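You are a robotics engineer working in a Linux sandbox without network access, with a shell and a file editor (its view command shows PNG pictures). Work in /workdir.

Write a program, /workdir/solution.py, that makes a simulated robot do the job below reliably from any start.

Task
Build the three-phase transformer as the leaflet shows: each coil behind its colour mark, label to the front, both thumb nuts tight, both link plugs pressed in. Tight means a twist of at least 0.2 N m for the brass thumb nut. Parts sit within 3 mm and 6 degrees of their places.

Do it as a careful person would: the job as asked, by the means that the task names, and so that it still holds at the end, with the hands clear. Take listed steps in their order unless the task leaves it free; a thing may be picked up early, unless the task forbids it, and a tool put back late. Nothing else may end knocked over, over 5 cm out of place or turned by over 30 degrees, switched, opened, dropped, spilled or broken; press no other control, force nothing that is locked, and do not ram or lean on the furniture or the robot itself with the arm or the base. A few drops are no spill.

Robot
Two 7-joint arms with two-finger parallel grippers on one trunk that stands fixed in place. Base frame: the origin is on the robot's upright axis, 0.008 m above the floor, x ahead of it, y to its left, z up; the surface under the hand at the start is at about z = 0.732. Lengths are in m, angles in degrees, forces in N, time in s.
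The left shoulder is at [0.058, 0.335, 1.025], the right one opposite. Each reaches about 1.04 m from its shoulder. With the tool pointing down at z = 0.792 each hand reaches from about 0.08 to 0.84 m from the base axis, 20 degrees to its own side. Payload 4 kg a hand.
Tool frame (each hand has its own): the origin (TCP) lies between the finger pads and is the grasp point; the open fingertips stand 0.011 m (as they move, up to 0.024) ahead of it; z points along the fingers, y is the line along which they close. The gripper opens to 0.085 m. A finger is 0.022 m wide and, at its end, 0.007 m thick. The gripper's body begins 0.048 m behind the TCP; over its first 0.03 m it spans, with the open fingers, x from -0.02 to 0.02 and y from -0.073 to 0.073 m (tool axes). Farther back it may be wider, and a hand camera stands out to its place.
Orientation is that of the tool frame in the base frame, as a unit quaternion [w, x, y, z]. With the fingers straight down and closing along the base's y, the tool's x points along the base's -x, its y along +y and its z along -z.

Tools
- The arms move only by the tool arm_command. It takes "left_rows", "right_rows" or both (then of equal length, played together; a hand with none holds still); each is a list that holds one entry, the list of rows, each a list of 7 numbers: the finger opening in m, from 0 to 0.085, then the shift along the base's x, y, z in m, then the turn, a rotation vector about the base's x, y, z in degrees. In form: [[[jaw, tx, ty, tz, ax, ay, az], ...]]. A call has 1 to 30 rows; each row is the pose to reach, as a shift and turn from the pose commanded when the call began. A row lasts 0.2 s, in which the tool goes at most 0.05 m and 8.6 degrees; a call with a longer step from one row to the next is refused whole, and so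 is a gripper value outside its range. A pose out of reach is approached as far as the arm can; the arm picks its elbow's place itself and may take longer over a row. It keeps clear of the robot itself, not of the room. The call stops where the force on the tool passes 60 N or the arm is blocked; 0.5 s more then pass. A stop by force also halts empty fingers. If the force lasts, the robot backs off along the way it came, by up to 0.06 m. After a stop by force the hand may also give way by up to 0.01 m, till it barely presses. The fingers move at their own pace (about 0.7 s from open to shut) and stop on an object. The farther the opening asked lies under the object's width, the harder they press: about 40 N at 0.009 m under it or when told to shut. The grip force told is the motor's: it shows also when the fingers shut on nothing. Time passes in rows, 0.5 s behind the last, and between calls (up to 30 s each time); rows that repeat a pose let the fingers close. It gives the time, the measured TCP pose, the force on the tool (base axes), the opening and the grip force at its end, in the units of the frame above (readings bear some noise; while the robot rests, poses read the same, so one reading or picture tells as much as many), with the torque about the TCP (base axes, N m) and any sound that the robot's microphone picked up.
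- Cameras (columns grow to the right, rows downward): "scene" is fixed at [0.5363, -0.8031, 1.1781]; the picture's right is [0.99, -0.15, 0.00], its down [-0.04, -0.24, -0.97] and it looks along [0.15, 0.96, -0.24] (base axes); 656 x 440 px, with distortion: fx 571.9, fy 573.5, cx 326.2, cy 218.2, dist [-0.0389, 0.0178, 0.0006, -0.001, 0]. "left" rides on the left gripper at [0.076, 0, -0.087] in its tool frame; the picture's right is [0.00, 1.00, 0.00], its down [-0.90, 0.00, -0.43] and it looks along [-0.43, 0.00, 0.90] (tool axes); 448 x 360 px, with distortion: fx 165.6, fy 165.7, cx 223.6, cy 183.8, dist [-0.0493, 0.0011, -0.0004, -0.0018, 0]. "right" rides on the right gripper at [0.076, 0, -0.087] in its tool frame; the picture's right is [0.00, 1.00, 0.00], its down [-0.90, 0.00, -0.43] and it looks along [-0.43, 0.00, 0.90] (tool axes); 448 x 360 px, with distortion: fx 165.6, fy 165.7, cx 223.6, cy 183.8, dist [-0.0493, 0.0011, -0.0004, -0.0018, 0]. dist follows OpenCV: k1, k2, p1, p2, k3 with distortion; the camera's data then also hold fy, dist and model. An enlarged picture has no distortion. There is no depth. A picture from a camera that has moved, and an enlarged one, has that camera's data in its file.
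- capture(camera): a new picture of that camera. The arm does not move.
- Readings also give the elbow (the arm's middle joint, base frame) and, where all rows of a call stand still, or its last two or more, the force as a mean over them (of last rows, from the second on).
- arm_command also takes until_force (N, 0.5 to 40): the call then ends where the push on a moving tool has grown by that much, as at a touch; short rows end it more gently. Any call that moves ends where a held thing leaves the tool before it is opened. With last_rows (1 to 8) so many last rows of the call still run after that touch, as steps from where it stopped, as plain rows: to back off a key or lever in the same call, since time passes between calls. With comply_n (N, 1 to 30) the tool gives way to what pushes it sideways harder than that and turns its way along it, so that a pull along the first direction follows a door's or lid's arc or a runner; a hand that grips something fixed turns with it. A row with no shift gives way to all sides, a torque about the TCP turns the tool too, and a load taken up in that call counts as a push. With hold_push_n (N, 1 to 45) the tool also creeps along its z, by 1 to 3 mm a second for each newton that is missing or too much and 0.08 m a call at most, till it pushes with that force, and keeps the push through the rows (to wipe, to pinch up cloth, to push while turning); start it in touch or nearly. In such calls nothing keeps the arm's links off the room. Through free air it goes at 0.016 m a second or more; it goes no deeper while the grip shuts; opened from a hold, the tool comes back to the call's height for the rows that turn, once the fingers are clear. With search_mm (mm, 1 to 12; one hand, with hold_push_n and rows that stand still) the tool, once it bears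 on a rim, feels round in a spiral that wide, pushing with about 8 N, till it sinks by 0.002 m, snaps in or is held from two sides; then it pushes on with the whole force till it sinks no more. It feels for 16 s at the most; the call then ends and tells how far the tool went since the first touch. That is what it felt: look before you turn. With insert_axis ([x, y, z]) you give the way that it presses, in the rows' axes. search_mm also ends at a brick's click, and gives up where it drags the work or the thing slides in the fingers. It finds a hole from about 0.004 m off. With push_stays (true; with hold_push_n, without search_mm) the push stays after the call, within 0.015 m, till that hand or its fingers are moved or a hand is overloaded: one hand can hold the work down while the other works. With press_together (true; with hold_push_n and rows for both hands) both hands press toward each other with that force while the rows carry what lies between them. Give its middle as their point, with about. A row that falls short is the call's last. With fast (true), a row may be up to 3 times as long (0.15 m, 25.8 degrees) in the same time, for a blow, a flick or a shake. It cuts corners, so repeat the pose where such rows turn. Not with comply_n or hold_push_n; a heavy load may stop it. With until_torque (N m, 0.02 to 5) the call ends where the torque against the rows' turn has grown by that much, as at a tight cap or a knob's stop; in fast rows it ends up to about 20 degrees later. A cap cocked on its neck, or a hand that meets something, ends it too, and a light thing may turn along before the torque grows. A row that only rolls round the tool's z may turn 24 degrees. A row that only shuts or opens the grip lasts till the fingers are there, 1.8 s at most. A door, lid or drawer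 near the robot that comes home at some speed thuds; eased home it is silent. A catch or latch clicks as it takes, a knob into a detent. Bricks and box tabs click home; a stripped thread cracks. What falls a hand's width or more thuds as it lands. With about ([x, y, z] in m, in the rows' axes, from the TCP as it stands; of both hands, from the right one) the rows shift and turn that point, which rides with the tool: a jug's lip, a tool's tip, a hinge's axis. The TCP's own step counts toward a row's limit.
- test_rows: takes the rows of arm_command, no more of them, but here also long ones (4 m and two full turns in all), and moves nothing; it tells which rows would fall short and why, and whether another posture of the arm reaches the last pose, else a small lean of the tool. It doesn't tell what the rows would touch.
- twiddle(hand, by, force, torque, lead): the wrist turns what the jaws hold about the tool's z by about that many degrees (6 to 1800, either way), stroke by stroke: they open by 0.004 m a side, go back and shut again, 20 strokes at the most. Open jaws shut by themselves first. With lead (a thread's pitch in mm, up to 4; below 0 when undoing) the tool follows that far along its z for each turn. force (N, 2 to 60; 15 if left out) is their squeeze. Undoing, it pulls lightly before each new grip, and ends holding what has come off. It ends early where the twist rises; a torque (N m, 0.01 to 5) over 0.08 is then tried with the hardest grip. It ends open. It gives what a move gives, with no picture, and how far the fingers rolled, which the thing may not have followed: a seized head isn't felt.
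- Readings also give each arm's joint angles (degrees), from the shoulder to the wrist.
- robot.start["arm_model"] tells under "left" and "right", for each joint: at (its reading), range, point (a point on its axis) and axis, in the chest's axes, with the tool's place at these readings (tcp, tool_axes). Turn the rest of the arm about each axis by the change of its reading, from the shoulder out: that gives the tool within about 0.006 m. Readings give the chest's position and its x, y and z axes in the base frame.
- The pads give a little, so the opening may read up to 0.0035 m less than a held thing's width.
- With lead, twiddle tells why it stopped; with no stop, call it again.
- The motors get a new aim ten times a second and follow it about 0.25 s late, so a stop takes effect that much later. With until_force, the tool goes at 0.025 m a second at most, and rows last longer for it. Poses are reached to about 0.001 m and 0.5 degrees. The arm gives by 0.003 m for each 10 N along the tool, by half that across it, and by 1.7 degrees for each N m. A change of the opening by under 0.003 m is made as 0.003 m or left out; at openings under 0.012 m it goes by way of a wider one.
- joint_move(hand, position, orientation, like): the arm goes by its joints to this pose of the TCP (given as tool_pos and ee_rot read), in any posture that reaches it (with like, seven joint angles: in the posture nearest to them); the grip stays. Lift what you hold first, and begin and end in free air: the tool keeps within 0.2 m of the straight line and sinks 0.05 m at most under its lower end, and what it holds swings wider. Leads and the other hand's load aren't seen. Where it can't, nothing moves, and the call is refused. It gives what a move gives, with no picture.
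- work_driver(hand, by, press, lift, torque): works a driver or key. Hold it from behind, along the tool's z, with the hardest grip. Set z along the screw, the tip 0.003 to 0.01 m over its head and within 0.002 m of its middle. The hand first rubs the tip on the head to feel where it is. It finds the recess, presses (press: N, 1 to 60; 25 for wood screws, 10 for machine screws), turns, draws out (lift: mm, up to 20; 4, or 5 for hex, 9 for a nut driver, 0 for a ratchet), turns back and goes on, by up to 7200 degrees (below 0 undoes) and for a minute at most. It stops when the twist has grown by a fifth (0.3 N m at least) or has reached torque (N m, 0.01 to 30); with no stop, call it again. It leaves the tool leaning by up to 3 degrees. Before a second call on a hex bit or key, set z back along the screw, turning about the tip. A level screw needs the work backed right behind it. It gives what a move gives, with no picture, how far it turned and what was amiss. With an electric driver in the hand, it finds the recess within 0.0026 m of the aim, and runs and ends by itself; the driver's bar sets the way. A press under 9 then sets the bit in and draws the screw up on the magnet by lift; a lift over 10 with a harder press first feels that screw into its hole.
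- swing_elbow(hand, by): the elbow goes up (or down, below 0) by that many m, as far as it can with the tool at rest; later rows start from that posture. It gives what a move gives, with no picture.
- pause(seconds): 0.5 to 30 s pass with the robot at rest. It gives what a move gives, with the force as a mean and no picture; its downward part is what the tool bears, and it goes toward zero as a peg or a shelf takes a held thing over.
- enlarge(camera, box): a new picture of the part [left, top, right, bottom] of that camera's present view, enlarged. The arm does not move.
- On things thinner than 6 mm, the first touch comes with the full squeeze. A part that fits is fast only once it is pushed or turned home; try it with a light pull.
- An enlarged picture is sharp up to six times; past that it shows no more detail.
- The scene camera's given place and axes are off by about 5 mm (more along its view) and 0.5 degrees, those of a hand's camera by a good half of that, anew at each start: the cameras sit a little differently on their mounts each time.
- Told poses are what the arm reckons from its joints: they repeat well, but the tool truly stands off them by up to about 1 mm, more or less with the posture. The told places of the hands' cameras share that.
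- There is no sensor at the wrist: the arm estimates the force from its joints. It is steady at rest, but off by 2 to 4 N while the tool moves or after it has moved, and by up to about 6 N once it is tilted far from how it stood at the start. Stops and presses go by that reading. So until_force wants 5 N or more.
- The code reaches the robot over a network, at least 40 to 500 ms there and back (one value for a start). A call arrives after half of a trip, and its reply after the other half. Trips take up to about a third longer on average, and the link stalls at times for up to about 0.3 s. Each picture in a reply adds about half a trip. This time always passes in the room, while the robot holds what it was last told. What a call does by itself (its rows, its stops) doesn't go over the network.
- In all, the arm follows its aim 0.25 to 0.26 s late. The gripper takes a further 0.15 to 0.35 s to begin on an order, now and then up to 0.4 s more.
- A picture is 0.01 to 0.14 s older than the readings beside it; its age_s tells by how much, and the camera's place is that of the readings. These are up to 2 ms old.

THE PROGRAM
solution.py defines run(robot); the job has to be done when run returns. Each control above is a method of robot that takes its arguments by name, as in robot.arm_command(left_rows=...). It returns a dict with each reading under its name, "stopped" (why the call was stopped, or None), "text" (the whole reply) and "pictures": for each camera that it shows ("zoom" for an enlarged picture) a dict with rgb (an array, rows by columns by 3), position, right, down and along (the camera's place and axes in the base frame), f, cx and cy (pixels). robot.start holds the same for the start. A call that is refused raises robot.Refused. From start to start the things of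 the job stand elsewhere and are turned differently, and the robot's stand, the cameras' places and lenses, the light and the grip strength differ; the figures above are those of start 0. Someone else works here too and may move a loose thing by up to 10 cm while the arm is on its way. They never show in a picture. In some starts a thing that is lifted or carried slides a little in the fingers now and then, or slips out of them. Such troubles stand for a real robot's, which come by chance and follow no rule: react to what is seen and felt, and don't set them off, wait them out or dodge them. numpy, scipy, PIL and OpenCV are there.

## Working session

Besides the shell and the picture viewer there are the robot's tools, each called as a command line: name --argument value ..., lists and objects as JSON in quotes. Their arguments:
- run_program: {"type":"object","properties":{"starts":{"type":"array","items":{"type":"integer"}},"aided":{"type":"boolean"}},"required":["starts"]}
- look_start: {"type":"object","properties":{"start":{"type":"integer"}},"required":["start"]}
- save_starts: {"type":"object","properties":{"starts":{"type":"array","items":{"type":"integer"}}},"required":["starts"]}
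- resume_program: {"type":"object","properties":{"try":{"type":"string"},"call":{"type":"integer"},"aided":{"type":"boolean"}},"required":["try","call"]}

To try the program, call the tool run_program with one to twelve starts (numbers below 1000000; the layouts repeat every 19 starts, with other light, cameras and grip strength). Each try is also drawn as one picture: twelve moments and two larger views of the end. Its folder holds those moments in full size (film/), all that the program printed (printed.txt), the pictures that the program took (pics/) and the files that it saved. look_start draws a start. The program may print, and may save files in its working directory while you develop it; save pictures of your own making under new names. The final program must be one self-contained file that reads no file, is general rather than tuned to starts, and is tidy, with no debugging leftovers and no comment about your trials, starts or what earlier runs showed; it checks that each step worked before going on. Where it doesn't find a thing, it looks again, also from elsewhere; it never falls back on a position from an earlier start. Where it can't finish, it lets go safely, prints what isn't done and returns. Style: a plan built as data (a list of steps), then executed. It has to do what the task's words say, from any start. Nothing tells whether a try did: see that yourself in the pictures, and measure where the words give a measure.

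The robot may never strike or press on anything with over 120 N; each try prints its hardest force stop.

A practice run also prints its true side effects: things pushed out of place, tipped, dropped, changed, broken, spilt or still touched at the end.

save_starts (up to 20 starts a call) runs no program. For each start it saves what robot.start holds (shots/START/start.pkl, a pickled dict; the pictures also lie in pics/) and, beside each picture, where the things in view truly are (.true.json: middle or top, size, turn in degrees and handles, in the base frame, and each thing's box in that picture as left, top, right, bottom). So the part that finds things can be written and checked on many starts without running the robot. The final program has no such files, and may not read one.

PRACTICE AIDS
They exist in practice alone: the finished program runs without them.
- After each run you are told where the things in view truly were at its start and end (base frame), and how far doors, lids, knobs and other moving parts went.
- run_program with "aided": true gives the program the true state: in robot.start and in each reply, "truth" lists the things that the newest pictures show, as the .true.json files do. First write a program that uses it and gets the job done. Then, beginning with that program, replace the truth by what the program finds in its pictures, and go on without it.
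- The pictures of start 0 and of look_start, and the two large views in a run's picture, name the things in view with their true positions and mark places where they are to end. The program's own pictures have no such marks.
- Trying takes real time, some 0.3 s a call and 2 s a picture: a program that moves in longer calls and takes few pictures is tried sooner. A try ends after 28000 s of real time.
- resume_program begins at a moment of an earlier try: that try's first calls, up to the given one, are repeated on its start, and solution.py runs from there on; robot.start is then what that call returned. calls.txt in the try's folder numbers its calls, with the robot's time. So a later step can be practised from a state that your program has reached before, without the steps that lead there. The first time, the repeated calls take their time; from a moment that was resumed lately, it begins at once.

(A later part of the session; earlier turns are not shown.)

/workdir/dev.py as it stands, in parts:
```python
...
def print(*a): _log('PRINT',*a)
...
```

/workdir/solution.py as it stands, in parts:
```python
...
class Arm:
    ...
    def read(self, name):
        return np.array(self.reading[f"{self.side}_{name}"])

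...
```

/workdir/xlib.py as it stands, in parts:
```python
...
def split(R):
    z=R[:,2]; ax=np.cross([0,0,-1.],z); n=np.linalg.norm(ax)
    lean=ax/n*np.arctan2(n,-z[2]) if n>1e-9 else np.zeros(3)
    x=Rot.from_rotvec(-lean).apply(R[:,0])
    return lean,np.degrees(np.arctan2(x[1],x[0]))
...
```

```bash
cd /workdir && sed -n 1720,2077p solution.py
```

```text
            raise Setback(f"the fingers missed the {kind.name}")
        self.held, self.hold = part, squared(inv(part.frame) @ grasp, leg.hold)
        hand.move(shift(z=STANDOFF) @ hand.aim, pace=0.008)

    def shove(self, part):
        """Slides a part that can't be gripped to where there is more room."""
        self.obstructed = 0
        self.take_over(hand := self.hand_for(part.middle))
        first, last = plan_shove(hand, self.bench, part, self.mishaps)
        self.mishaps.append(first)
        hand.jaw = 0.0
        self.travel(hand.within_reach(shift(z=STANDOFF) @ first))
        hand.feel(first, 8)
        if apart(first, hand.pose)[0] > 4 * MM:
            raise Setback(f"the fingers met something beside the {part.kind.name}")
        hand.feel(last, 8, pace=0.0015)
        part.frame = pose(hand.pose[:3, 3] - first[:3, 3]) @ part.frame
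        hand.move(nudged(hand.aim, step_between(last, first) / 8), pace=0.005)
        hand.rise(STANDOFF)

    def sight_load(self):
        """Sees how the held part sits in the fingers now; returns the views, or None if it isn't recognised."""
        hand, part = self.hand, self.held
        if not hand.holds(self.leg.width, self.leg.give):
            raise Setback(f"the {part.kind.name} has slipped out of the fingers")
        part.frame = hand.pose @ inv(self.hold)
        overhang = max(part.kind.shape.corners[:, 0].max() - 0.026, 0)
        near_end = part.middle + overhang * part.frame[:3, 0] * np.sign(self.hold[0, 0])
        views = [hand.look(near_end, 0.035), hand.look(near_end, 0.075)]
        guess, slack = views[0].tool @ inv(self.hold), leeway((2, 0.5, 1.5), (0.5, 3, 0.5), hand.pose)
        frame, match = follow(views, part.kind.shape, guess, slack, self.bench.solids(part))
        if match < part.kind.least_match or apart(guess, frame)[0] > 5 * MM:
            again = follow(views, part.kind.shape, frame, 3 * slack, self.bench.solids(part))
            frame, match = again if again[1] > match + 0.05 else (frame, match)
        if match < part.kind.least_match - 0.4:
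            return None
        part.frame, self.hold = frame, inv(frame) @ views[0].tool
        return views

    def line_up(self, seat, rise):
        """Holds the part this high over its seat, as seen together with the base; returns the tool's seated pose."""
        hand, part, bench = self.hand, self.held, self.bench
        self.travel(hand.within_reach(shift(z=rise + 0.03) @ bench.base @ seat @ self.hold))
        of_base = []
        for play in (1.5, 1.5, 2, 3, 4):
            views = self.sight_load()
            if not views:
                raise Setback(f"the {part.kind.name} isn't in the fingers as it was")
            for view in views + [hand.look(apply(bench.base, BASE.edges[:, :3]), 0.005)]:
                view.load = part.solids
                of_base.append(view)
            base, match = fit_edges(of_base, BASE, bench.base, leeway(1, 0.1), bench.solids_of_parts(part))
            seated = base @ seat @ self.hold
            if match < 0.25:
                raise Setback("the base isn't seen where it was")
            if not has_room(hand, seated, self.leg.width, bench.reliefs(part)[0]):
                raise Setback(f"the {part.kind.name} has slid too far in the fingers")
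            distance, angle = apart(shift(z=rise) @ seated, hand.pose)
            hand.move(shift(z=rise) @ seated, pace=0.005, until_force=15)
            if distance < play * MM and angle < play:
                return seated
        raise Setback(f"the {part.kind.name} doesn't line up")

    def release(self):
        """Opens the fingers a little and draws the hand up."""
        hand = self.hand
        if self.held:
            self.held.frame = hand.pose @ inv(self.hold)
        self.held = self.leg = None
        hand.grip(max(hand.jaw, hand.opening + 2 * FINGER_GAP))
        hand.rise(STANDOFF)

    def set_down(self, frame):
        hand = self.hand
        self.travel(hand.within_reach(shift(z=STANDOFF) @ frame @ self.hold))
        self.sight_load()
        hand.move(hand.within_reach(shift(z=0.04) @ frame @ self.hold), pace=0.015)
        hand.feel(hand.within_reach(shift(z=-0.02) @ frame @ self.hold), 6)
        self.release()

    def hand_over(self, end):
        """Passes the held part to the other hand, which can set it down at this pose."""
        giver, part, back = self.hand, self.held, shift(z=-0.08)
        taker = next(hand for hand in self.hands if hand is not giver)
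        tips = apply(end, part.kind.shape.middle - (np.copysign(HANDS_APART / 2 * MM, self.hold[0, 3]), 0, 0))
        tips = inv(end) @ tool_pose((*tips[:2], self.bench.level + 3 * MM), heading(end[:3, 0]))
        width = np.ptp(part.kind.shape.corners @ tips[:3, 1])

        def strain(meeting, hold):
            """Least where both hands point down and inward with their cameras on the far side."""
            tools = {giver: meeting @ self.hold, taker: meeting @ hold}
            return sum(tool[:3, 2] @ (0, hand.outward, 1) - tool[0, 0] / 10 for hand, tool in tools.items())

        meeting, hold = min(((pose(MEETING_PLACE) @ turn("x", roll) @ way, tips @ shift(z=-fingertip(width)) @ side)
                             for roll in range(0, 360, 45) for way in part.kind.alike for side in part.kind.alike),
                            key=lambda choice: strain(*choice))
        self.travel(meeting @ self.hold)
        self.sight_load()
        self.hand, self.held, taker.jaw = taker, None, width + 3 * FINGER_GAP
        with contextlib.suppress(Setback):
            taker.move(part.frame @ hold @ back)
            if not taker.feel(part.frame @ hold, 10):
                taker.grip(width - 0.012)
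        keeper, self.hand = (taker, giver) if taker.holds(width) else (giver, taker)
        self.hand.grip(max(width, self.leg.width) + 3 * FINGER_GAP)
        with contextlib.suppress(Setback):
            self.hand.move(self.hand.aim @ back, pace=0.015)
            self.park()
        self.hand, self.held, self.hold = keeper, part, inv(part.frame) @ keeper.pose
        if keeper is giver:
            raise Setback(f"the other hand missed the {part.kind.name}")
        self.leg = Leg(taker, hold, width, end, end)

    def recover(self):
        """Frees the hand after a setback; a part that it still holds goes back onto the mat."""
        hand, part, leg, bench = self.hand, self.held, self.leg, self.bench
        if part and not hand.holds(leg.width, leg.give):
            self.release()
            part.frame = shift(z=bench.level + 0.02 - part.middle[2]) @ part.frame
            return
        if leg:
            self.mishaps.append(leg.start @ leg.hold)
        if not part:
            self.release()
            return
        hand.rise(STANDOFF, pace=0.008)
        lay = inv(bench.origin) @ levelled(part.kind.shape, leg.start, bench.level)
        self.set_down(resting(part.kind.shape, bench.free_spot(part, hand), pose(axes=lay[:3, :3])))

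    def withdraw(self):
        self.recover()
        self.park()


# ---------------------------------------------------------------------------
# The steps of the leaflet
# ---------------------------------------------------------------------------

ATTEMPTS = 12
NUT_TORQUES = (0.4, 0.4, 0.4, 0.35, 0.3)    # N m, try by try: a weak grip slides before the full twist
NUT_PLAY = 1.3                              # mm left under each nut until both are down
PLUG_PUSH = 50                              # N at most


@dataclasses.dataclass
class Look:
    """A step that only finds something."""

    text: str
    do: object


@dataclasses.dataclass(eq=False)
class Fit:
    """A step that brings one part to its seat."""

    text: str
    kind: Kind
    place: tuple        # of the part's underside in the base's frame, in mm
    mouth: float        # height of that underside where the part first meets its guides, in mm
    part: Part = None

    @property
    def seat(self):
        return pose(np.array(self.place) * MM)

    @property
    def entry(self):
        return (self.mouth + 4 - self.place[2]) * MM

    def sits(self, bench, depth=0.0):
        """Whether the part, as last seen, is in its seat or up to this much deeper."""
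        offset = inv(bench.base @ self.seat) @ self.part.frame
        angle = min(apart(offset, way)[1] for way in self.kind.alike)
        return (norm(offset[:2, 3]) < 3.5 * MM and -3 * MM - depth < offset[2, 3] < 3 * MM
                and (tilt(offset) if self.kind is THUMB_NUT else angle) < 6)

    def is_seen_to_sit(self, worker):
        return worker.sight(self.part, leeway(1.5, 1.5)) and self.sits(worker.bench)

    def right_way(self, hand):
        """How a long part that lies on a wrong side has to be laid down first, else None."""
        if self.kind is IRON_YOKE and not shows_sheets(hand.look(self.part.middle, 0.02), self.part.frame):
            return ON_FACE[0]
        return UPRIGHT if self.kind is CLAMP_BAR and tilt(self.part.frame) > 60 else None

    def lower(self, hand, seated):
        """Feels down toward the tool's seated pose; returns whether it got there."""
        return hand.sink(seated, 8) < 3 * MM

    def insert(self, worker, seat):
        """Puts the held part in its seat and lets go; returns whether it is seen to sit there."""
        for _ in range(3):
            if self.lower(worker.hand, worker.line_up(seat, self.entry)):
                worker.release()
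                return self.is_seen_to_sit(worker)
        raise Setback(f"the {self.kind.name} doesn't go down to its seat")

    def do(self, worker):
        for _ in range(6):
            self.part = worker.find(self.kind, self.part)
            if self.part is None:
                raise Setback(f"no loose {self.kind.name} is in sight")
            if self.sits(worker.bench):
                break
            way = self.right_way(worker.hand)
            usual = functools.partial(plan_leg, self) if way is None else functools.partial(plan_pass, way)
            legs = (plan(worker.hands, worker.bench, self.part, worker.mishaps, gap)
                    for plan in (usual, plan_pinch) for gap in (FINGER_GAP, NARROW_GAP))
            leg = next(filter(None, legs), None)
            if leg is None or worker.obstructed > 1:
                worker.shove(self.part)
                continue
            worker.pick(self.part, leg)
            if way is not None:
                worker.hand_over(leg.end)
            if not leg.last:
                worker.set_down(leg.end)
            elif self.insert(worker, inv(worker.bench.base) @ leg.end):
                break
        else:
            raise Setback(f"the {self.kind.name} doesn't come to sit in its place")
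        self.part.fitted = True


class PressIn(Fit):
    """A step that brings a plug to its sockets and presses it home."""

    def lower(self, hand, seated):
        """Pushes harder only once the pins have entered; the plug snaps as it goes home."""
        hand.heard, entered = "", (PIN_LENGTH - 4) * MM
        if hand.sink(seated, 7) > entered:
            hand.grope()
            if hand.sink(seated, 15) > entered:
                return False
        hand.press(seated, PLUG_PUSH)
        return True

    def insert(self, worker, seat):
        """Where the grip hasn't brought the plug home, the shut fingers press on its top."""
        sits, hand = super().insert(worker, seat), worker.hand
        top = worker.bench.base @ self.seat @ shift(z=PLUG_HEIGHT * MM)
        if "snap" in hand.heard or apart(top, self.part.frame @ shift(z=PLUG_HEIGHT * MM))[0] > PIN_LENGTH * MM:
            return sits
        seated = hand.within_reach(top @ turn("z", -90) @ POINTING_DOWN @ shift(z=-fingertip(0)), top[:3, 3])
        hand.jaw = 0.0
        worker.travel(shift(z=0.02) @ seated)
        hand.sink(seated, 7)
        hand.press(seated, PLUG_PUSH)
        hand.rise(STANDOFF)
        hand.grip(OPEN / 2)
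        return self.is_seen_to_sit(worker)


@dataclasses.dataclass(eq=False)
class Screw:
    """A step that turns a nut which is on its stud."""

    text: str
    fit: Fit

    def centre(self, worker):
        """Puts the open fingers round the nut, on its axis; returns how far it is above the bar."""
        hand, nut = worker.hand, self.fit.part
        nut.frame = pose(nut.frame[:3, 3])
        seen = worker.sight(nut, leeway((1, 1, 2), (1, 1, 3)))
        nut.fitted = seen and self.fit.sits(worker.bench, (THREAD_TOP - BAR_TOP) * MM)
        if not nut.fitted:
            raise Setback("the thumb nut isn't upright on its stud")
        tips = nut.frame[:3, 3] + (4 * MM + fingertip(0.026)) * UP
        hand.move(tool_pose(tips, lean_and_yaw(hand.pose)[1]), pace=0.008)
        return (inv(worker.bench.base) @ nut.frame)[2, 3] - BAR_TOP * MM

    def spin(self, worker, turns, **options):
        """Turns the nut on; returns why that ended early, or None."""
        nut = self.fit.part
        stopped = worker.hand.twiddle(turns, **options)
        nut.frame = shift(z=-worker.hand.reading["fingers rolled"] / 360 * PITCH * MM) @ nut.frame
        return stopped

    def do(self, worker):
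        if not self.fit.part.fitted:
            self.fit.do(worker)
        above = self.fit.part.middle + 0.04 * UP
        worker.take_over(hand := worker.hand_for(above))
        hand.jaw = 0.026 + 2 * FINGER_GAP
        worker.travel(tool_pose(above, hand.bearing(above)))
        self.centre(worker)
        self.turn(worker, self.centre(worker))
        worker.release()


class RunDown(Screw):
    """Runs a nut down to just above the bar; any farther, and it would lever up the bar's other end."""

    def turn(self, worker, gap):
        for _ in range(int(gap / MM / PITCH / 2) + 4):
            turns = (gap / MM - NUT_PLAY) / PITCH
            if abs(turns) < 0.6:
                return
            self.spin(worker, float(np.clip(turns, -2, 2)))
            gap = self.centre(worker)
        raise Setback("the thumb nut doesn't run down")


class Tighten(Screw):
    """Turns a nut until it bears on the bar and takes the twist."""

    def turn(self, worker, gap):
        for torque in NUT_TORQUES[:1] * int(gap / MM / PITCH / 2) + NUT_TORQUES:
            tight = "torque asked" in str(self.spin(worker, 2, torque=torque))
            if self.centre(worker) < 2.7 * MM and tight:
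                return
        raise Setback("the thumb nut doesn't come tight on the bar")


def make_plan():
    """The leaflet's steps, in its order."""
    names = {-1: "left", 1: "right"}
    nuts = {side: Fit(f"put the {names[side]} thumb nut on its stud", THUMB_NUT,
                      (side * STUD_X, CORE_Y, THREAD_TOP), STUD_TOP) for side in SIDES}
    return [
        Look("find the transformer base", Worker.find_base),
        *[Fit(f"put the {colour} coil on its limb", COILS[colour], (x, CORE_Y, RAIL_TOP), LIMB_TOP)
          for colour, x in LIMB_X.items()],
        Fit("lay the yoke on the limbs", IRON_YOKE, (0, CORE_Y, LIMB_TOP), LIMB_TOP),
        Fit("put the clamp bar over the yoke", CLAMP_BAR, (0, CORE_Y, BAR_TOP - BAR_HEIGHT), STUD_TOP - LIP),
        nuts[-1],
        RunDown("run the left thumb nut down", nuts[-1]),
        nuts[1],
        RunDown("run the right thumb nut down", nuts[1]),
        *[Tighten(f"tighten the {names[side]} thumb nut", nuts[side]) for side in SIDES[::-1]],
        *[Tighten(f"make sure that the {names[side]} thumb nut is still tight", nuts[side]) for side in SIDES[::-1]],
        Look("find the plugs' holder", Worker.find_holder),
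        *[PressIn(f"press the {names[side]} link plug in", LINK_PLUG,
                  (side * SOCKET_X, SOCKET_Y, SOCKET_TOP - PIN_LENGTH), SOCKET_TOP) for side in SIDES],
    ]


def carry_out(worker, step, troubles):
    """Tries a step until it has worked; returns whether it did."""
    for attempt in range(ATTEMPTS):
        try:
            if attempt:
                worker.recover()
            step.do(worker)
            return True
        except troubles as trouble:
            print(f"Could not {step.text}: {trouble}")
    return False


def run(robot):
    worker, plan, troubles = Worker(robot), make_plan(), (Setback, robot.Refused, ValueError, cv2.error)
    while plan and carry_out(worker, plan[0], troubles):
        plan.pop(0)
    carry_out(worker, Look("take the hands clear", Worker.withdraw), troubles)
    print("Not done: " + "; ".join(step.text for step in plan) if plan else "The transformer is built.")
```

```bash
cd /workdir && awk 'length>120{print FILENAME": "FNR": "length}' solution.py; python3 - <<'E'
import ast,re,collections
s=open('solution.py').read()
t=ast.parse(s)
names=set()
for n in ast.walk(t):
    if isinstance(n,(ast.FunctionDef,ast.ClassDef)): names.add(n.name)
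    if isinstance(n,ast.Name) and isinstance(n.ctx,ast.Store): names.add(n.id)
    if isinstance(n,ast.Attribute) and isinstance(n.ctx,ast.Store): names.add(n.attr)
    if isinstance(n,ast.arg): names.add(n.arg)
c=collections.Counter(re.findall(r'\w+',s))
print([n for n in names if c[n]<2])
E
grep -n -i -E "truth|open\(|imwrite|pickle|debug|trial|start [0-9]|run [0-9]" solution.py; python3 -m pyflakes solution.py 2>&1 | head; cp solution.py final_v5.py
```

```text
[]
python3.13: No module named pyflakes
```

run_program --starts '[1007,1008,1009,1010,1011,1012,1013,1014,1015,1016,1017,1018]'

```text
start 1007: the program ran to its end; ended at 1203 s after 446 calls; force stops 0; side effects: none; picture: runs/051_start1007/film.png
truly, at the start (base frame, m): yellow coil middle [0.599, 0.533, 0.769], turned -66.0 degrees; green coil middle [0.759, 0.474, 0.769], turned -74.0 degrees; red coil middle [0.426, 0.387, 0.769], turned -92.0 degrees; iron yoke middle [0.537, 0.595, 0.755], turned 14.0 degrees; clamp bar middle [0.598, 0.712, 0.75], turned -168.0 degrees; brass thumb nut middle [0.736, 0.22, 0.751], turned -91.0 degrees; link plug middle [0.616, 0.154, 0.757], turned 113.0 degrees; brass thumb nut middle [0.698, 0.123, 0.751], turned -116.0 degrees; link plug middle [0.646, 0.167, 0.769], turned -78.0 degrees; green terminal block middle [0.612, 0.044, 0.758], turned -72.0 degrees; orange plug-in relay middle [0.625, -0.021, 0.763], turned -84.0 degrees; transformer base middle [0.608, 0.348, 0.81], turned -78.0 degrees; blue plug-in relay middle [0.639, -0.084, 0.763], turned -70.0 degrees; orange terminal block middle [0.682, 0.059, 0.758], turned -85.0 degrees
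truly, at the end (base frame, m): yellow coil middle [0.615, 0.413, 0.807], turned -78.0 degrees; green coil middle [0.628, 0.352, 0.807], turned -78.0 degrees; red coil middle [0.641, 0.291, 0.807], turned -78.0 degrees; iron yoke middle [0.628, 0.351, 0.849], turned -78.0 degrees; clamp bar middle [0.628, 0.352, 0.858], turned 102.0 degrees; brass thumb nut middle [0.607, 0.447, 0.874], turned 176.0 degrees; link plug middle [0.565, 0.311, 0.78], turned 102.0 degrees; brass thumb nut middle [0.648, 0.257, 0.874], turned 5.0 degrees; link plug middle [0.553, 0.364, 0.78], turned -78.0 degrees; transformer base middle [0.608, 0.348, 0.81], turned -78.0 degrees
Could not put the red coil on its limb: the red coil isn't seen under the fingers
The transformer is built.

start 1008: the program ran to its end; ended at 1359 s after 521 calls; force stops 0; side effects: none; picture: runs/051_start1008/film.png
truly, at the start (base frame, m): yellow coil middle [0.565, 0.49, 0.758], turned -94.0 degrees; green coil middle [0.657, 0.499, 0.758], turned -124.0 degrees; red coil middle [0.456, 0.418, 0.758], turned -103.0 degrees; iron yoke middle [0.577, 0.649, 0.744], turned 105.0 degrees; clamp bar middle [0.708, 0.245, 0.739], turned -95.0 degrees; brass thumb nut middle [0.618, 0.068, 0.74], turned 151.0 degrees; link plug middle [0.513, 0.058, 0.758], turned -87.0 degrees; brass thumb nut middle [0.715, 0.044, 0.74], turned -89.0 degrees; link plug middle [0.563, 0.061, 0.758], turned -87.0 degrees; blue plug-in relay middle [0.517, -0.185, 0.752], turned -79.0 degrees; orange plug-in relay middle [0.588, -0.181, 0.752], turned -97.0 degrees; fuse cartridge middle [0.661, -0.177, 0.757], turned -87.0 degrees; orange plug-in relay middle [0.513, -0.121, 0.752], turned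 -93.0 degrees
truly, at the end (base frame, m): yellow coil middle [0.569, 0.309, 0.796], turned -87.0 degrees; green coil middle [0.573, 0.246, 0.796], turned -86.0 degrees; red coil middle [0.576, 0.184, 0.796], turned -87.0 degrees; iron yoke middle [0.573, 0.247, 0.838], turned -87.0 degrees; clamp bar middle [0.573, 0.247, 0.847], turned -87.0 degrees; brass thumb nut middle [0.567, 0.344, 0.863], turned 54.0 degrees; link plug middle [0.501, 0.269, 0.768], turned 93.0 degrees; brass thumb nut middle [0.578, 0.15, 0.863], turned 101.0 degrees; link plug middle [0.504, 0.216, 0.769], turned -87.0 degrees; transformer base middle [0.552, 0.246, 0.799], turned -87.0 degrees; green practice plug middle [0.098, 0.685, 0.738], turned 3.0 degrees
Could not put the yellow coil on its limb: a move ended early (stopped in row 6 (left hand): the held thing left the tool; the commanded pose is now the measured one)
Could not put the yellow coil on its limb: a move ended early (stopped in row 4 (left hand): the held thing left the tool; the commanded pose is now the measured one)
Could not put the yellow coil on its limb: the yellow coil doesn't go down to its seat
The transformer is built.

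start 1009: the program ran to its end; ended at 1089 s after 415 calls; force stops 0; side effects: none; picture: runs/051_start1009/film.png
truly, at the start (base frame, m): yellow coil middle [0.639, 0.477, 0.765], turned 94.0 degrees; green coil middle [0.733, 0.428, 0.765], turned -131.0 degrees; red coil middle [0.549, 0.483, 0.765], turned -109.0 degrees; iron yoke middle [0.658, 0.592, 0.751], turned -33.0 degrees; clamp bar middle [0.73, 0.236, 0.747], turned -110.0 degrees; brass thumb nut middle [0.633, 0.072, 0.747], turned -95.0 degrees; link plug middle [0.535, 0.077, 0.766], turned -90.0 degrees; brass thumb nut middle [0.73, 0.045, 0.747], turned -76.0 degrees; link plug middle [0.585, 0.077, 0.766], turned -90.0 degrees; blue plug-in relay middle [0.523, -0.166, 0.76], turned -82.0 degrees; orange plug-in relay middle [0.595, -0.166, 0.76], turned -100.0 degrees; transformer base middle [0.586, 0.262, 0.807], turned -90.0 degrees; burnt coil middle [0.568, -0.823, 0.756], turned -82.0 degrees; fuse cartridge middle [0.668, -0.167, 0.764], turned -90.0 degrees
truly, at the end (base frame, m): yellow coil middle [0.607, 0.323, 0.803], turned -91.0 degrees; green coil middle [0.607, 0.262, 0.803], turned -91.0 degrees; red coil middle [0.607, 0.2, 0.803], turned -90.0 degrees; iron yoke middle [0.607, 0.261, 0.845], turned -90.0 degrees; clamp bar middle [0.607, 0.261, 0.855], turned 90.0 degrees; brass thumb nut middle [0.606, 0.165, 0.87], turned -30.0 degrees; link plug middle [0.537, 0.289, 0.776], turned 90.0 degrees; brass thumb nut middle [0.607, 0.359, 0.87], turned 79.0 degrees; link plug middle [0.536, 0.235, 0.776], turned -90.0 degrees; green practice plug middle [0.161, 0.729, 0.746], turned 0.0 degrees; transformer base middle [0.586,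 0.262, 0.807], turned -90.0 degrees
Could not put the green coil on its limb: the green coil isn't seen under the fingers
The transformer is built.

start 1010: the program ran to its end; ended at 1186 s after 413 calls; force stops 0; side effects: none; picture: runs/051_start1010/film.png
truly, at the start (base frame, m): yellow coil middle [0.68, 0.32, 0.77], turned -101.0 degrees; green coil middle [0.639, 0.484, 0.77], turned 3.0 degrees; red coil middle [0.549, 0.434, 0.77], turned -65.0 degrees; iron yoke middle [0.512, 0.597, 0.756], turned -158.0 degrees; clamp bar middle [0.752, 0.317, 0.751], turned -90.0 degrees; brass thumb nut middle [0.685, 0.175, 0.752], turned -46.0 degrees; link plug middle [0.505, 0.029, 0.77], turned -89.0 degrees; brass thumb nut middle [0.7, 0.037, 0.752], turned -115.0 degrees; link plug middle [0.555, 0.03, 0.77], turned -89.0 degrees; green terminal block middle [0.497, -0.084, 0.759], turned -83.0 degrees; orange plug-in relay middle [0.498, -0.15, 0.764], turned -95.0 degrees; orange terminal block middle [0.569, -0.083, 0.759], turned -96.0 degrees; blue plug-in relay middle [0.499, -0.214, 0.764], turned -81.0 degrees; blue plug-in relay middle [0.57, -0.149, 0.764], turned -84.0 degrees; fuse cartridge middle [0.642, -0.084, 0.769], turned -89.0 degrees; orange plug-in relay middle [0.571, -0.213, 0.764], turned -99.0 degrees
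truly, at the end (base frame, m): yellow coil middle [0.571, 0.278, 0.808], turned -89.0 degrees; green coil middle [0.572, 0.215, 0.808], turned -89.0 degrees; red coil middle [0.573, 0.153, 0.808], turned -89.0 degrees; iron yoke middle [0.572, 0.215, 0.85], turned 91.0 degrees; clamp bar middle [0.573, 0.215, 0.859], turned -89.0 degrees; brass thumb nut middle [0.57, 0.312, 0.875], turned -155.0 degrees; link plug middle [0.502, 0.241, 0.78], turned 91.0 degrees; brass thumb nut middle [0.573, 0.118, 0.875], turned 24.0 degrees; link plug middle [0.502, 0.187, 0.78], turned -89.0 degrees; green practice plug middle [0.116, 0.673, 0.75], turned 1.0 degrees; blue plug-in relay middle [0.499, -0.214, 0.764], turned -81.0 degrees; transformer base middle [0.552, 0.215, 0.811], turned -89.0 degrees
The transformer is built.

start 1011: the program ran to its end; ended at 1150 s after 439 calls; force stops 0; side effects: none; picture: runs/051_start1011/film.png
truly, at the start (base frame, m): yellow coil middle [0.568, 0.449, 0.775], turned -78.0 degrees; green coil middle [0.648, 0.486, 0.775], turned -143.0 degrees; red coil middle [0.41, 0.31, 0.775], turned -75.0 degrees; iron yoke middle [0.511, 0.577, 0.761], turned -137.0 degrees; clamp bar middle [0.722, 0.287, 0.756], turned -90.0 degrees; brass thumb nut middle [0.753, 0.115, 0.757], turned -179.0 degrees; link plug middle [0.532, 0.07, 0.775], turned -84.0 degrees; brass thumb nut middle [0.641, 0.04, 0.757], turned -77.0 degrees; link plug middle [0.582, 0.075, 0.775], turned -84.0 degrees; transformer base middle [0.562, 0.259, 0.816], turned -84.0 degrees; blue plug-in relay middle [0.549, -0.173, 0.769], turned -76.0 degrees; orange plug-in relay middle [0.62, -0.165, 0.769], turned -94.0 degrees
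truly, at the end (base frame, m): yellow coil middle [0.575, 0.323, 0.813], turned -84.0 degrees; green coil middle [0.581, 0.261, 0.813], turned -84.0 degrees; red coil middle [0.589, 0.2, 0.813], turned -84.0 degrees; iron yoke middle [0.582, 0.261, 0.855], turned 96.0 degrees; clamp bar middle [0.583, 0.261, 0.864], turned -84.0 degrees; brass thumb nut middle [0.571, 0.358, 0.88], turned 83.0 degrees; link plug middle [0.509, 0.28, 0.785], turned 96.0 degrees; brass thumb nut middle [0.592, 0.165, 0.88], turned 85.0 degrees; link plug middle [0.515, 0.227, 0.785], turned -84.0 degrees; transformer base middle [0.562, 0.259, 0.816], turned -84.0 degrees; green practice plug middle [0.084, 0.674, 0.755], turned 6.0 degrees
Could not put the yellow coil on its limb: a move ended early (stopped in row 5 (left hand): the held thing left the tool; the commanded pose is now the measured one)
The transformer is built.

start 1012: the program ran to its end; ended at 1420 s after 445 calls; force stops 0; side effects: none; picture: runs/051_start1012/film.png
truly, at the start (base frame, m): yellow coil middle [0.648, 0.367, 0.769], turned -102.0 degrees; green coil middle [0.764, 0.365, 0.769], turned -118.0 degrees; red coil middle [0.421, 0.316, 0.769], turned -52.0 degrees; iron yoke middle [0.788, 0.461, 0.755], turned -152.0 degrees; clamp bar middle [0.712, 0.201, 0.751], turned -92.0 degrees; brass thumb nut middle [0.686, 0.057, 0.751], turned -96.0 degrees; link plug middle [0.529, -0.013, 0.77], turned -92.0 degrees; brass thumb nut middle [0.684, -0.012, 0.751], turned -98.0 degrees; link plug middle [0.606, -0.008, 0.755], turned 54.0 degrees; blue plug-in relay middle [0.51, -0.255, 0.764], turned -84.0 degrees; orange plug-in relay middle [0.582, -0.258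, 0.764], turned -102.0 degrees; transformer base middle [0.587, 0.17, 0.811], turned -92.0 degrees; fuse cartridge middle [0.655, -0.261, 0.768], turned -92.0 degrees; orange plug-in relay middle [0.512, -0.191, 0.764], turned -98.0 degrees; blue plug-in relay middle [0.584, -0.194, 0.764], turned -87.0 degrees
truly, at the end (base frame, m): yellow coil middle [0.608, 0.232, 0.807], turned -92.0 degrees; green coil middle [0.606, 0.17, 0.807], turned -92.0 degrees; red coil middle [0.605, 0.107, 0.807], turned -93.0 degrees; iron yoke middle [0.607, 0.169, 0.849], turned 87.0 degrees; clamp bar middle [0.608, 0.17, 0.859], turned -92.0 degrees; brass thumb nut middle [0.61, 0.266, 0.874], turned 79.0 degrees; link plug middle [0.538, 0.199, 0.78], turned 88.0 degrees; brass thumb nut middle [0.603, 0.073, 0.874], turned 64.0 degrees; link plug middle [0.535, 0.145, 0.78], turned 88.0 degrees; green practice plug middle [0.176, 0.651, 0.749], turned -2.0 degrees; blue plug-in relay middle [0.51, -0.255, 0.764], turned -84.0 degrees; orange plug-in relay middle [0.582, -0.258, 0.764], turned -102.0 degrees; orange plug-in relay middle [0.512, -0.191, 0.764], turned -98.0 degrees
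Could not put the yellow coil on its limb: the yellow coil isn't seen under the fingers
The transformer is built.

start 1013: the program ran to its end; ended at 1154 s after 396 calls; force stops 0; side effects: none; picture: runs/051_start1013/film.png
truly, at the start (base frame, m): yellow coil middle [0.608, 0.406, 0.774], turned -88.0 degrees; green coil middle [0.748, 0.409, 0.774], turned -119.0 degrees; red coil middle [0.468, 0.422, 0.774], turned -86.0 degrees; iron yoke middle [0.387, 0.371, 0.76], turned 83.0 degrees; clamp bar middle [0.742, 0.209, 0.755], turned 63.0 degrees; brass thumb nut middle [0.64, 0.067, 0.756], turned -79.0 degrees; link plug middle [0.535, 0.027, 0.774], turned -88.0 degrees; brass thumb nut middle [0.622, -0.029, 0.756], turned -63.0 degrees; link plug middle [0.585, 0.028, 0.774], turned -88.0 degrees; blue plug-in relay middle [0.532, -0.217, 0.768], turned -80.0 degrees; transformer base middle [0.58, 0.213, 0.815], turned -88.0 degrees; orange plug-in relay middle [0.604, -0.214, 0.768], turned -98.0 degrees; fuse cartridge middle [0.677, -0.212, 0.773], turned -88.0 degrees; orange plug-in relay middle [0.531, -0.153, 0.768], turned -94.0 degrees
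truly, at the end (base frame, m): yellow coil middle [0.599, 0.276, 0.812], turned -88.0 degrees; green coil middle [0.601, 0.213, 0.812], turned -88.0 degrees; red coil middle [0.602, 0.151, 0.812], turned -88.0 degrees; iron yoke middle [0.6, 0.213, 0.854], turned -88.0 degrees; clamp bar middle [0.6, 0.214, 0.863], turned -88.0 degrees; brass thumb nut middle [0.597, 0.311, 0.879], turned 179.0 degrees; link plug middle [0.529, 0.238, 0.784], turned 92.0 degrees; brass thumb nut middle [0.603, 0.117, 0.878], turned 68.0 degrees; link plug middle [0.531, 0.184, 0.784], turned -88.0 degrees; green practice plug middle [0.137, 0.665, 0.754], turned 2.0 degrees; blue plug-in relay middle [0.532, -0.217, 0.768], turned -80.0 degrees
The transformer is built.

start 1014: the program ran to its end; ended at 1456 s after 485 calls; force stops 0; side effects: none; picture: runs/051_start1014/film.png
truly, at the start (base frame, m): yellow coil middle [0.587, 0.477, 0.758], turned -91.0 degrees; green coil middle [0.721, 0.458, 0.758], turned -67.0 degrees; red coil middle [0.432, 0.358, 0.758], turned -94.0 degrees; iron yoke middle [0.746, 0.562, 0.744], turned -168.0 degrees; clamp bar middle [0.707, 0.229, 0.739], turned 99.0 degrees; brass thumb nut middle [0.661, 0.105, 0.74], turned -104.0 degrees; link plug middle [0.532, 0.072, 0.758], turned -85.0 degrees; brass thumb nut middle [0.742, 0.088, 0.74], turned -97.0 degrees; link plug middle [0.611, 0.073, 0.743], turned 1.0 degrees; transformer base middle [0.566, 0.261, 0.799], turned -85.0 degrees; blue plug-in relay middle [0.543, -0.171, 0.752], turned -77.0 degrees; orange plug-in relay middle [0.615, -0.164, 0.752], turned -95.0 degrees; burnt coil middle [0.65, -0.821, 0.749], turned -77.0 degrees
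truly, at the end (base frame, m): yellow coil middle [0.58, 0.324, 0.796], turned -85.0 degrees; green coil middle [0.586, 0.262, 0.796], turned -85.0 degrees; red coil middle [0.591, 0.2, 0.796], turned -85.0 degrees; iron yoke middle [0.586, 0.262, 0.838], turned 95.0 degrees; clamp bar middle [0.586, 0.263, 0.847], turned 95.0 degrees; brass thumb nut middle [0.594, 0.166, 0.863], turned -87.0 degrees; link plug middle [0.513, 0.283, 0.768], turned 95.0 degrees; brass thumb nut middle [0.577, 0.359, 0.863], turned 169.0 degrees; link plug middle [0.518, 0.229, 0.768], turned 95.0 degrees; transformer base middle [0.566, 0.261, 0.799], turned -85.0 degrees
Could not put the green coil on its limb: a move ended early (stopped in row 6 (left hand): the held thing left the tool; the commanded pose is now the measured one)
The transformer is built.

start 1015: the program ran to its end; ended at 1293 s after 438 calls; force stops 0; side effects: none; picture: runs/051_start1015/film.png
truly, at the start (base frame, m): yellow coil middle [0.602, 0.557, 0.764], turned -79.0 degrees; green coil middle [0.744, 0.531, 0.764], turned -71.0 degrees; red coil middle [0.515, 0.518, 0.764], turned -102.0 degrees; iron yoke middle [0.443, 0.657, 0.75], turned 159.0 degrees; clamp bar middle [0.719, 0.365, 0.746], turned 93.0 degrees; brass thumb nut middle [0.741, 0.199, 0.746], turned -116.0 degrees; link plug middle [0.584, 0.144, 0.765], turned -80.0 degrees; brass thumb nut middle [0.815, 0.175, 0.746], turned -47.0 degrees; link plug middle [0.633, 0.153, 0.765], turned -80.0 degrees; green terminal block middle [0.594, 0.031, 0.753], turned -74.0 degrees; orange plug-in relay middle [0.606, -0.034, 0.759], turned -86.0 degrees; blue plug-in relay middle [0.617, -0.097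, 0.759], turned -72.0 degrees; orange terminal block middle [0.665, 0.044, 0.753], turned -87.0 degrees; blue plug-in relay middle [0.677, -0.021, 0.759], turned -75.0 degrees; orange plug-in relay middle [0.688, -0.084, 0.759], turned -90.0 degrees; transformer base middle [0.601, 0.335, 0.806], turned -80.0 degrees
truly, at the end (base frame, m): yellow coil middle [0.611, 0.4, 0.802], turned -80.0 degrees; green coil middle [0.622, 0.338, 0.802], turned -80.0 degrees; red coil middle [0.632, 0.277, 0.802], turned -80.0 degrees; iron yoke middle [0.622, 0.338, 0.844], turned 100.0 degrees; clamp bar middle [0.622, 0.338, 0.854], turned -80.0 degrees; brass thumb nut middle [0.604, 0.434, 0.869], turned 146.0 degrees; link plug middle [0.547, 0.352, 0.775], turned 100.0 degrees; brass thumb nut middle [0.638, 0.243, 0.869], turned 135.0 degrees; link plug middle [0.557, 0.299, 0.775], turned -80.0 degrees; transformer base middle [0.601, 0.335, 0.806], turned -80.0 degrees
The transformer is built.

start 1016: the program ran to its end; ended at 1106 s after 389 calls; force stops 0; side effects: none; picture: runs/051_start1016/film.png
truly, at the start (base frame, m): yellow coil middle [0.594, 0.419, 0.769], turned -78.0 degrees; green coil middle [0.722, 0.356, 0.769], turned -85.0 degrees; red coil middle [0.465, 0.379, 0.769], turned 40.0 degrees; iron yoke middle [0.699, 0.5, 0.755], turned 13.0 degrees; clamp bar middle [0.693, 0.144, 0.75], turned -91.0 degrees; brass thumb nut middle [0.64, -0.001, 0.751], turned -99.0 degrees; link plug middle [0.523, 0.016, 0.769], turned -89.0 degrees; brass thumb nut middle [0.746, 0.027, 0.751], turned -107.0 degrees; link plug middle [0.573, 0.017, 0.769], turned -89.0 degrees; transformer base middle [0.57,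 0.202, 0.81], turned -89.0 degrees; blue plug-in relay middle [0.517, -0.227, 0.763], turned -81.0 degrees
truly, at the end (base frame, m): yellow coil middle [0.59, 0.264, 0.807], turned -89.0 degrees; green coil middle [0.591, 0.202, 0.807], turned -89.0 degrees; red coil middle [0.592, 0.14, 0.807], turned -89.0 degrees; iron yoke middle [0.591, 0.202, 0.849], turned -89.0 degrees; clamp bar middle [0.591, 0.202, 0.858], turned -89.0 degrees; brass thumb nut middle [0.589, 0.299, 0.874], turned 60.0 degrees; link plug middle [0.521, 0.174, 0.78], turned 91.0 degrees; brass thumb nut middle [0.592, 0.105, 0.874], turned 31.0 degrees; link plug middle [0.52, 0.228, 0.78], turned -89.0 degrees; green practice plug middle [0.135, 0.66, 0.749], turned 1.0 degrees; blue plug-in relay middle [0.517, -0.227, 0.763], turned -81.0 degrees
The transformer is built.

start 1017: the program ran to its end; ended at 1560 s after 628 calls; force stops 0; side effects: none; picture: runs/051_start1017/film.png
truly, at the start (base frame, m): yellow coil middle [0.76, 0.231, 0.765], turned -94.0 degrees; green coil middle [0.843, 0.172, 0.765], turned -106.0 degrees; red coil middle [0.522, 0.184, 0.765], turned -102.0 degrees; iron yoke middle [0.508, 0.043, 0.751], turned 113.0 degrees; clamp bar middle [0.834, 0.012, 0.746], turned -120.0 degrees; brass thumb nut middle [0.714, -0.1, 0.747], turned 178.0 degrees; link plug middle [0.589, -0.093, 0.765], turned -104.0 degrees; brass thumb nut middle [0.753, -0.148, 0.747], turned -76.0 degrees; link plug middle [0.672, -0.115, 0.747], turned -100.0 degrees; transformer base middle [0.681, 0.075, 0.806], turned -104.0 degrees; green terminal block middle [0.552, -0.2, 0.754], turned -98.0 degrees; orange plug-in relay middle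 [0.536, -0.264, 0.759], turned -110.0 degrees; blue plug-in relay middle [0.521, -0.326, 0.759], turned -96.0 degrees; orange terminal block middle [0.622, -0.217, 0.754], turned -111.0 degrees; blue plug-in relay middle [0.606, -0.282, 0.759], turned -99.0 degrees; orange plug-in relay middle [0.591, -0.344, 0.759], turned -114.0 degrees
truly, at the end (base frame, m): yellow coil middle [0.716, 0.131, 0.803], turned -104.0 degrees; green coil middle [0.701, 0.07, 0.803], turned -104.0 degrees; red coil middle [0.687, 0.009, 0.803], turned -104.0 degrees; iron yoke middle [0.701, 0.07, 0.845], turned 76.0 degrees; clamp bar middle [0.702, 0.071, 0.854], turned -104.0 degrees; brass thumb nut middle [0.724, 0.164, 0.87], turned -168.0 degrees; link plug middle [0.639, 0.113, 0.776], turned 76.0 degrees; brass thumb nut middle [0.678, -0.024, 0.87], turned 149.0 degrees; link plug middle [0.627, 0.06, 0.776], turned 76.0 degrees; green practice plug middle [0.376, 0.628, 0.745], turned -14.0 degrees; blue plug-in relay middle [0.521, -0.326, 0.759], turned -96.0 degrees; orange plug-in relay middle [0.591, -0.344, 0.759], turned -114.0 degrees; orange plug-in relay middle [0.536, -0.264, 0.759], turned -110.0 degrees; blue plug-in relay middle [0.606, -0.282, 0.759], turned -99.0 degrees; fuse cartridge middle [0.662, -0.361, 0.764], turned -104.0 degrees
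Could not put the green coil on its limb: the green coil isn't seen under the fingers
Could not put the green coil on its limb: a move ended early (stopped in row 21 (left hand): the held thing left the tool; the commanded pose is now the measured one)
Could not lay the yoke on the limbs: a move ended early (stopped in row 9 (left hand): the held thing left the tool; the commanded pose is now the measured one)
The transformer is built.

start 1018: the program ran to its end; ended at 1482 s after 497 calls; force stops 0; side effects: none; picture: runs/051_start1018/film.png
truly, at the start (base frame, m): yellow coil middle [0.56, 0.621, 0.772], turned -79.0 degrees; green coil middle [0.675, 0.613, 0.772], turned 135.0 degrees; red coil middle [0.374, 0.526, 0.772], turned -81.0 degrees; iron yoke middle [0.481, 0.761, 0.758], turned 158.0 degrees; clamp bar middle [0.723, 0.367, 0.754], turned -93.0 degrees; brass thumb nut middle [0.667, 0.257, 0.754], turned -171.0 degrees; link plug middle [0.587, 0.218, 0.761], turned -78.0 degrees; brass thumb nut middle [0.767, 0.223, 0.754], turned -48.0 degrees; link plug middle [0.611, 0.217, 0.773], turned -78.0 degrees; transformer base middle [0.573, 0.398, 0.814], turned -78.0 degrees; orange plug-in relay middle [0.589, 0.029, 0.767], turned -84.0 degrees; green terminal block middle [0.575, 0.094, 0.761], turned -72.0 degrees; blue plug-in relay middle [0.602, -0.034, 0.767], turned -70.0 degrees; blue plug-in relay middle [0.659, 0.044, 0.767], turned -73.0 degrees; orange terminal block middle [0.646, 0.108, 0.761], turned -85.0 degrees; orange plug-in relay middle [0.672, -0.019, 0.767], turned -88.0 degrees
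truly, at the end (base frame, m): yellow coil middle [0.58, 0.463, 0.81], turned -78.0 degrees; green coil middle [0.593, 0.402, 0.81], turned -78.0 degrees; red coil middle [0.606, 0.342, 0.81], turned -78.0 degrees; iron yoke middle [0.593, 0.401, 0.852], turned 102.0 degrees; clamp bar middle [0.594, 0.402, 0.862], turned 102.0 degrees; brass thumb nut middle [0.573, 0.497, 0.877], turned -10.0 degrees; link plug middle [0.53, 0.361, 0.783], turned 102.0 degrees; brass thumb nut middle [0.613, 0.307, 0.877], turned 111.0 degrees; link plug middle [0.519, 0.414, 0.783], turned -78.0 degrees; transformer base middle [0.573, 0.398, 0.814], turned -78.0 degrees
Could not put the left thumb nut on its stud: a move ended early (stopped in row 5 (left hand): the held thing left the tool; the commanded pose is now the measured one)
The transformer is built.
```

```bash
cd /workdir && ls runs/051_start1008 runs/051_start1008/film | head -40; for d in runs/051_*; do echo $d $(grep -c -i "snap" $d/calls.txt) $(grep -c -i "torque asked" $d/calls.txt); done; tail -5 runs/051_start1008/calls.txt | cut -c1-300
```

```text
runs/051_start1008:
calls.txt
film
film.png
pics
printed.txt
solution.py

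runs/051_start1008/film:
00_0s.png
01_39s.png
02_80s.png
03_116s.png
04_179s.png
05_266s.png
06_395s.png
07_545s.png
08_832s.png
09_1019s.png
10_1207s.png
11_1359s.png
runs/051_start1007 0 0
runs/051_start1008 0 0
runs/051_start1009 0 0
runs/051_start1010 0 0
runs/051_start1011 0 0
runs/051_start1012 0 0
runs/051_start1013 0 0
runs/051_start1014 0 0
runs/051_start1015 0 0
runs/051_start1016 0 0
runs/051_start1017 0 0
runs/051_start1018 0 0
517 1350.3 s enlarge
518 1352.9 s arm_command
519 1354.8 s arm_command
520 1355.0 s test_rows
521 1358.5 s arm_command
```

View /workdir/runs/051_start1008/film.png

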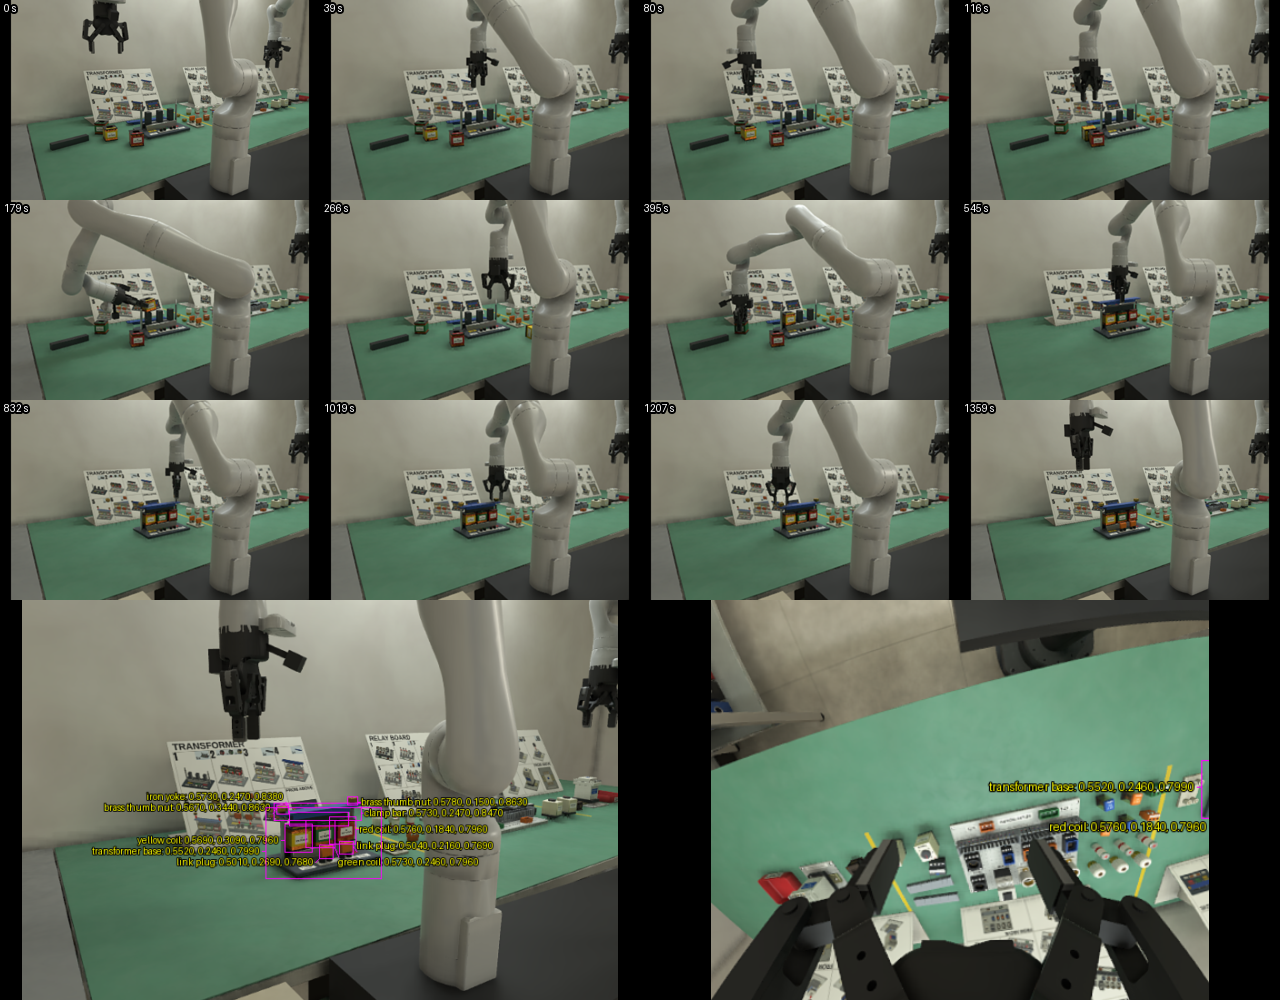

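```bash
cd /workdir && cat > chk.py <<'E'
import numpy as np, sys
# per start: base x y z yaw | yellow, green, red, yoke, bar (x y z yaw) | 2 nuts (x y z) | 2 plugs (x y z yaw), in mm
PL=[(-62,20,-3),(0,20,-3),(62,20,-3),(0,20,39),(0,20,48.5)]
for row in open(sys.argv[1]):
    name,*f=row.split('|'); f=[np.array(x.split(),float) for x in f]
    b=f[0]; c,s=np.cos(np.radians(b[3])),np.sin(np.radians(b[3])); R=np.array([[c,-s,0],[s,c,0],[0,0,1]])
    loc=lambda p:(p[:3]-b[:3])@R
    d=[np.linalg.norm(loc(p)-q) for p,q in zip(f[1:6],PL)]
    a=[abs((p[3]-b[3]+180)%360-180) for p in f[1:4]]+[abs((p[3]-b[3]+90)%180-90) for p in f[4:6]+f[8:10]]
    for pair,q in ((f[6:8],(97,20,64)),(f[8:10],(27,-50,-30.4))):
        l=sorted((loc(p) for p in pair),key=lambda v:v[0]); d+=[np.linalg.norm(v-np.array(q)*(k,1,1)) for v,k in zip(l,(-1,1))]
    print(name,'worst %.1f mm, %.0f deg'%(max(d),max(a)),np.round(d,1))
E
cat > tmp/e051.txt <<'E'
1007|608 348 810 -78|615 413 807 -78|628 352 807 -78|641 291 807 -78|628 351 849 -78|628 352 858 102|607 447 874|648 257 874|565 311 780 102|553 364 780 -78
1008|552 246 799 -87|569 309 796 -87|573 246 796 -86|576 184 796 -87|573 247 838 -87|573 247 847 -87|567 344 863|578 150 863|501 269 768 93|504 216 769 -87
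1009|586 262 807 -90|607 323 803 -91|607 262 803 -91|607 200 803 -90|607 261 845 -90|607 261 855 90|606 165 870|607 359 870|537 289 776 90|536 235 776 -90
1010|552 215 811 -89|571 278 808 -89|572 215 808 -89|573 153 808 -89|572 215 850 91|573 215 859 -89|570 312 875|573 118 875|502 241 780 91|502 187 780 -89
1011|562 259 816 -84|575 323 813 -84|581 261 813 -84|589 200 813 -84|582 261 855 96|583 261 864 -84|571 358 880|592 165 880|509 280 785 96|515 227 785 -84
1012|587 170 811 -92|608 232 807 -92|606 170 807 -92|605 107 807 -93|607 169 849 87|608 170 859 -92|610 266 874|603 73 874|538 199 780 88|535 145 780 88
1013|580 213 815 -88|599 276 812 -88|601 213 812 -88|602 151 812 -88|600 213 854 -88|600 214 863 -88|597 311 879|603 117 878|529 238 784 92|531 184 784 -88
1014|566 261 799 -85|580 324 796 -85|586 262 796 -85|591 200 796 -85|586 262 838 95|586 263 847 95|594 166 863|577 359 863|513 283 768 95|518 229 768 95
1015|601 335 806 -80|611 400 802 -80|622 338 802 -80|632 277 802 -80|622 338 844 100|622 338 854 -80|604 434 869|638 243 869|547 352 775 100|557 299 775 -80
1016|570 202 810 -89|590 264 807 -89|591 202 807 -89|592 140 807 -89|591 202 849 -89|591 202 858 -89|589 299 874|592 105 874|521 174 780 91|520 228 780 -89
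1017|681 75 806 -104|716 131 803 -104|701 70 803 -104|687 9 803 -104|701 70 845 76|702 71 854 -104|724 164 870|678 -24 870|639 113 776 76|627 60 776 76
1018|573 398 814 -78|580 463 810 -78|593 402 810 -78|606 342 810 -78|593 401 852 102|594 402 862 102|573 497 877|613 307 877|530 361 783 102|519 414 783 -78
E
python3 chk.py tmp/e051.txt; cmp solution.py final_v5.py && echo same
```

```text
1007 worst 1.2 mm, 0 deg [0.4 0.5 0.7 1.2 0.7 0.4 0.4 0.6 0.5]
1008 worst 1.5 mm, 1 deg [0.3 1.5 1.4 1.  1.1 0.1 1.  1.5 0.8]
1009 worst 1.7 mm, 1 deg [1.7 1.4 1.4 1.7 1.5 1.4 1.  1.2 0.6]
1010 worst 1.2 mm, 0 deg [0.7 0.3 0.4 0.3 1.2 0.5 0.8 0.8 0.8]
1011 worst 1.2 mm, 0 deg [0.5 0.9 0.8 0.1 1.2 0.9 0.4 1.  0.6]
1012 worst 1.7 mm, 1 deg [1.7 1.6 1.1 1.  1.3 1.1 1.3 0.7 1.3]
1013 worst 1.2 mm, 0 deg [1.2 1.2 0.8 0.7 0.6 0.5 1.1 0.7 0.7]
1014 worst 1.2 mm, 0 deg [0.7 0.7 1.  0.7 0.6 0.6 0.4 1.2 1.1]
1015 worst 1.7 mm, 0 deg [1.5 1.7 1.2 1.7 1.5 1.  1.1 1.1 1.1]
1016 worst 1.2 mm, 0 deg [1.1 1.1 1.  1.1 1.2 0.8 0.5 0.6 0.7]
1017 worst 1.9 mm, 0 deg [0.9 0.6 1.9 0.6 1.9 0.3 1.1 0.5 1.4]
1018 worst 1.6 mm, 0 deg [1.1 1.1 1.2 1.6 1.5 1.2 1.1 0.8 0.7]
same
```

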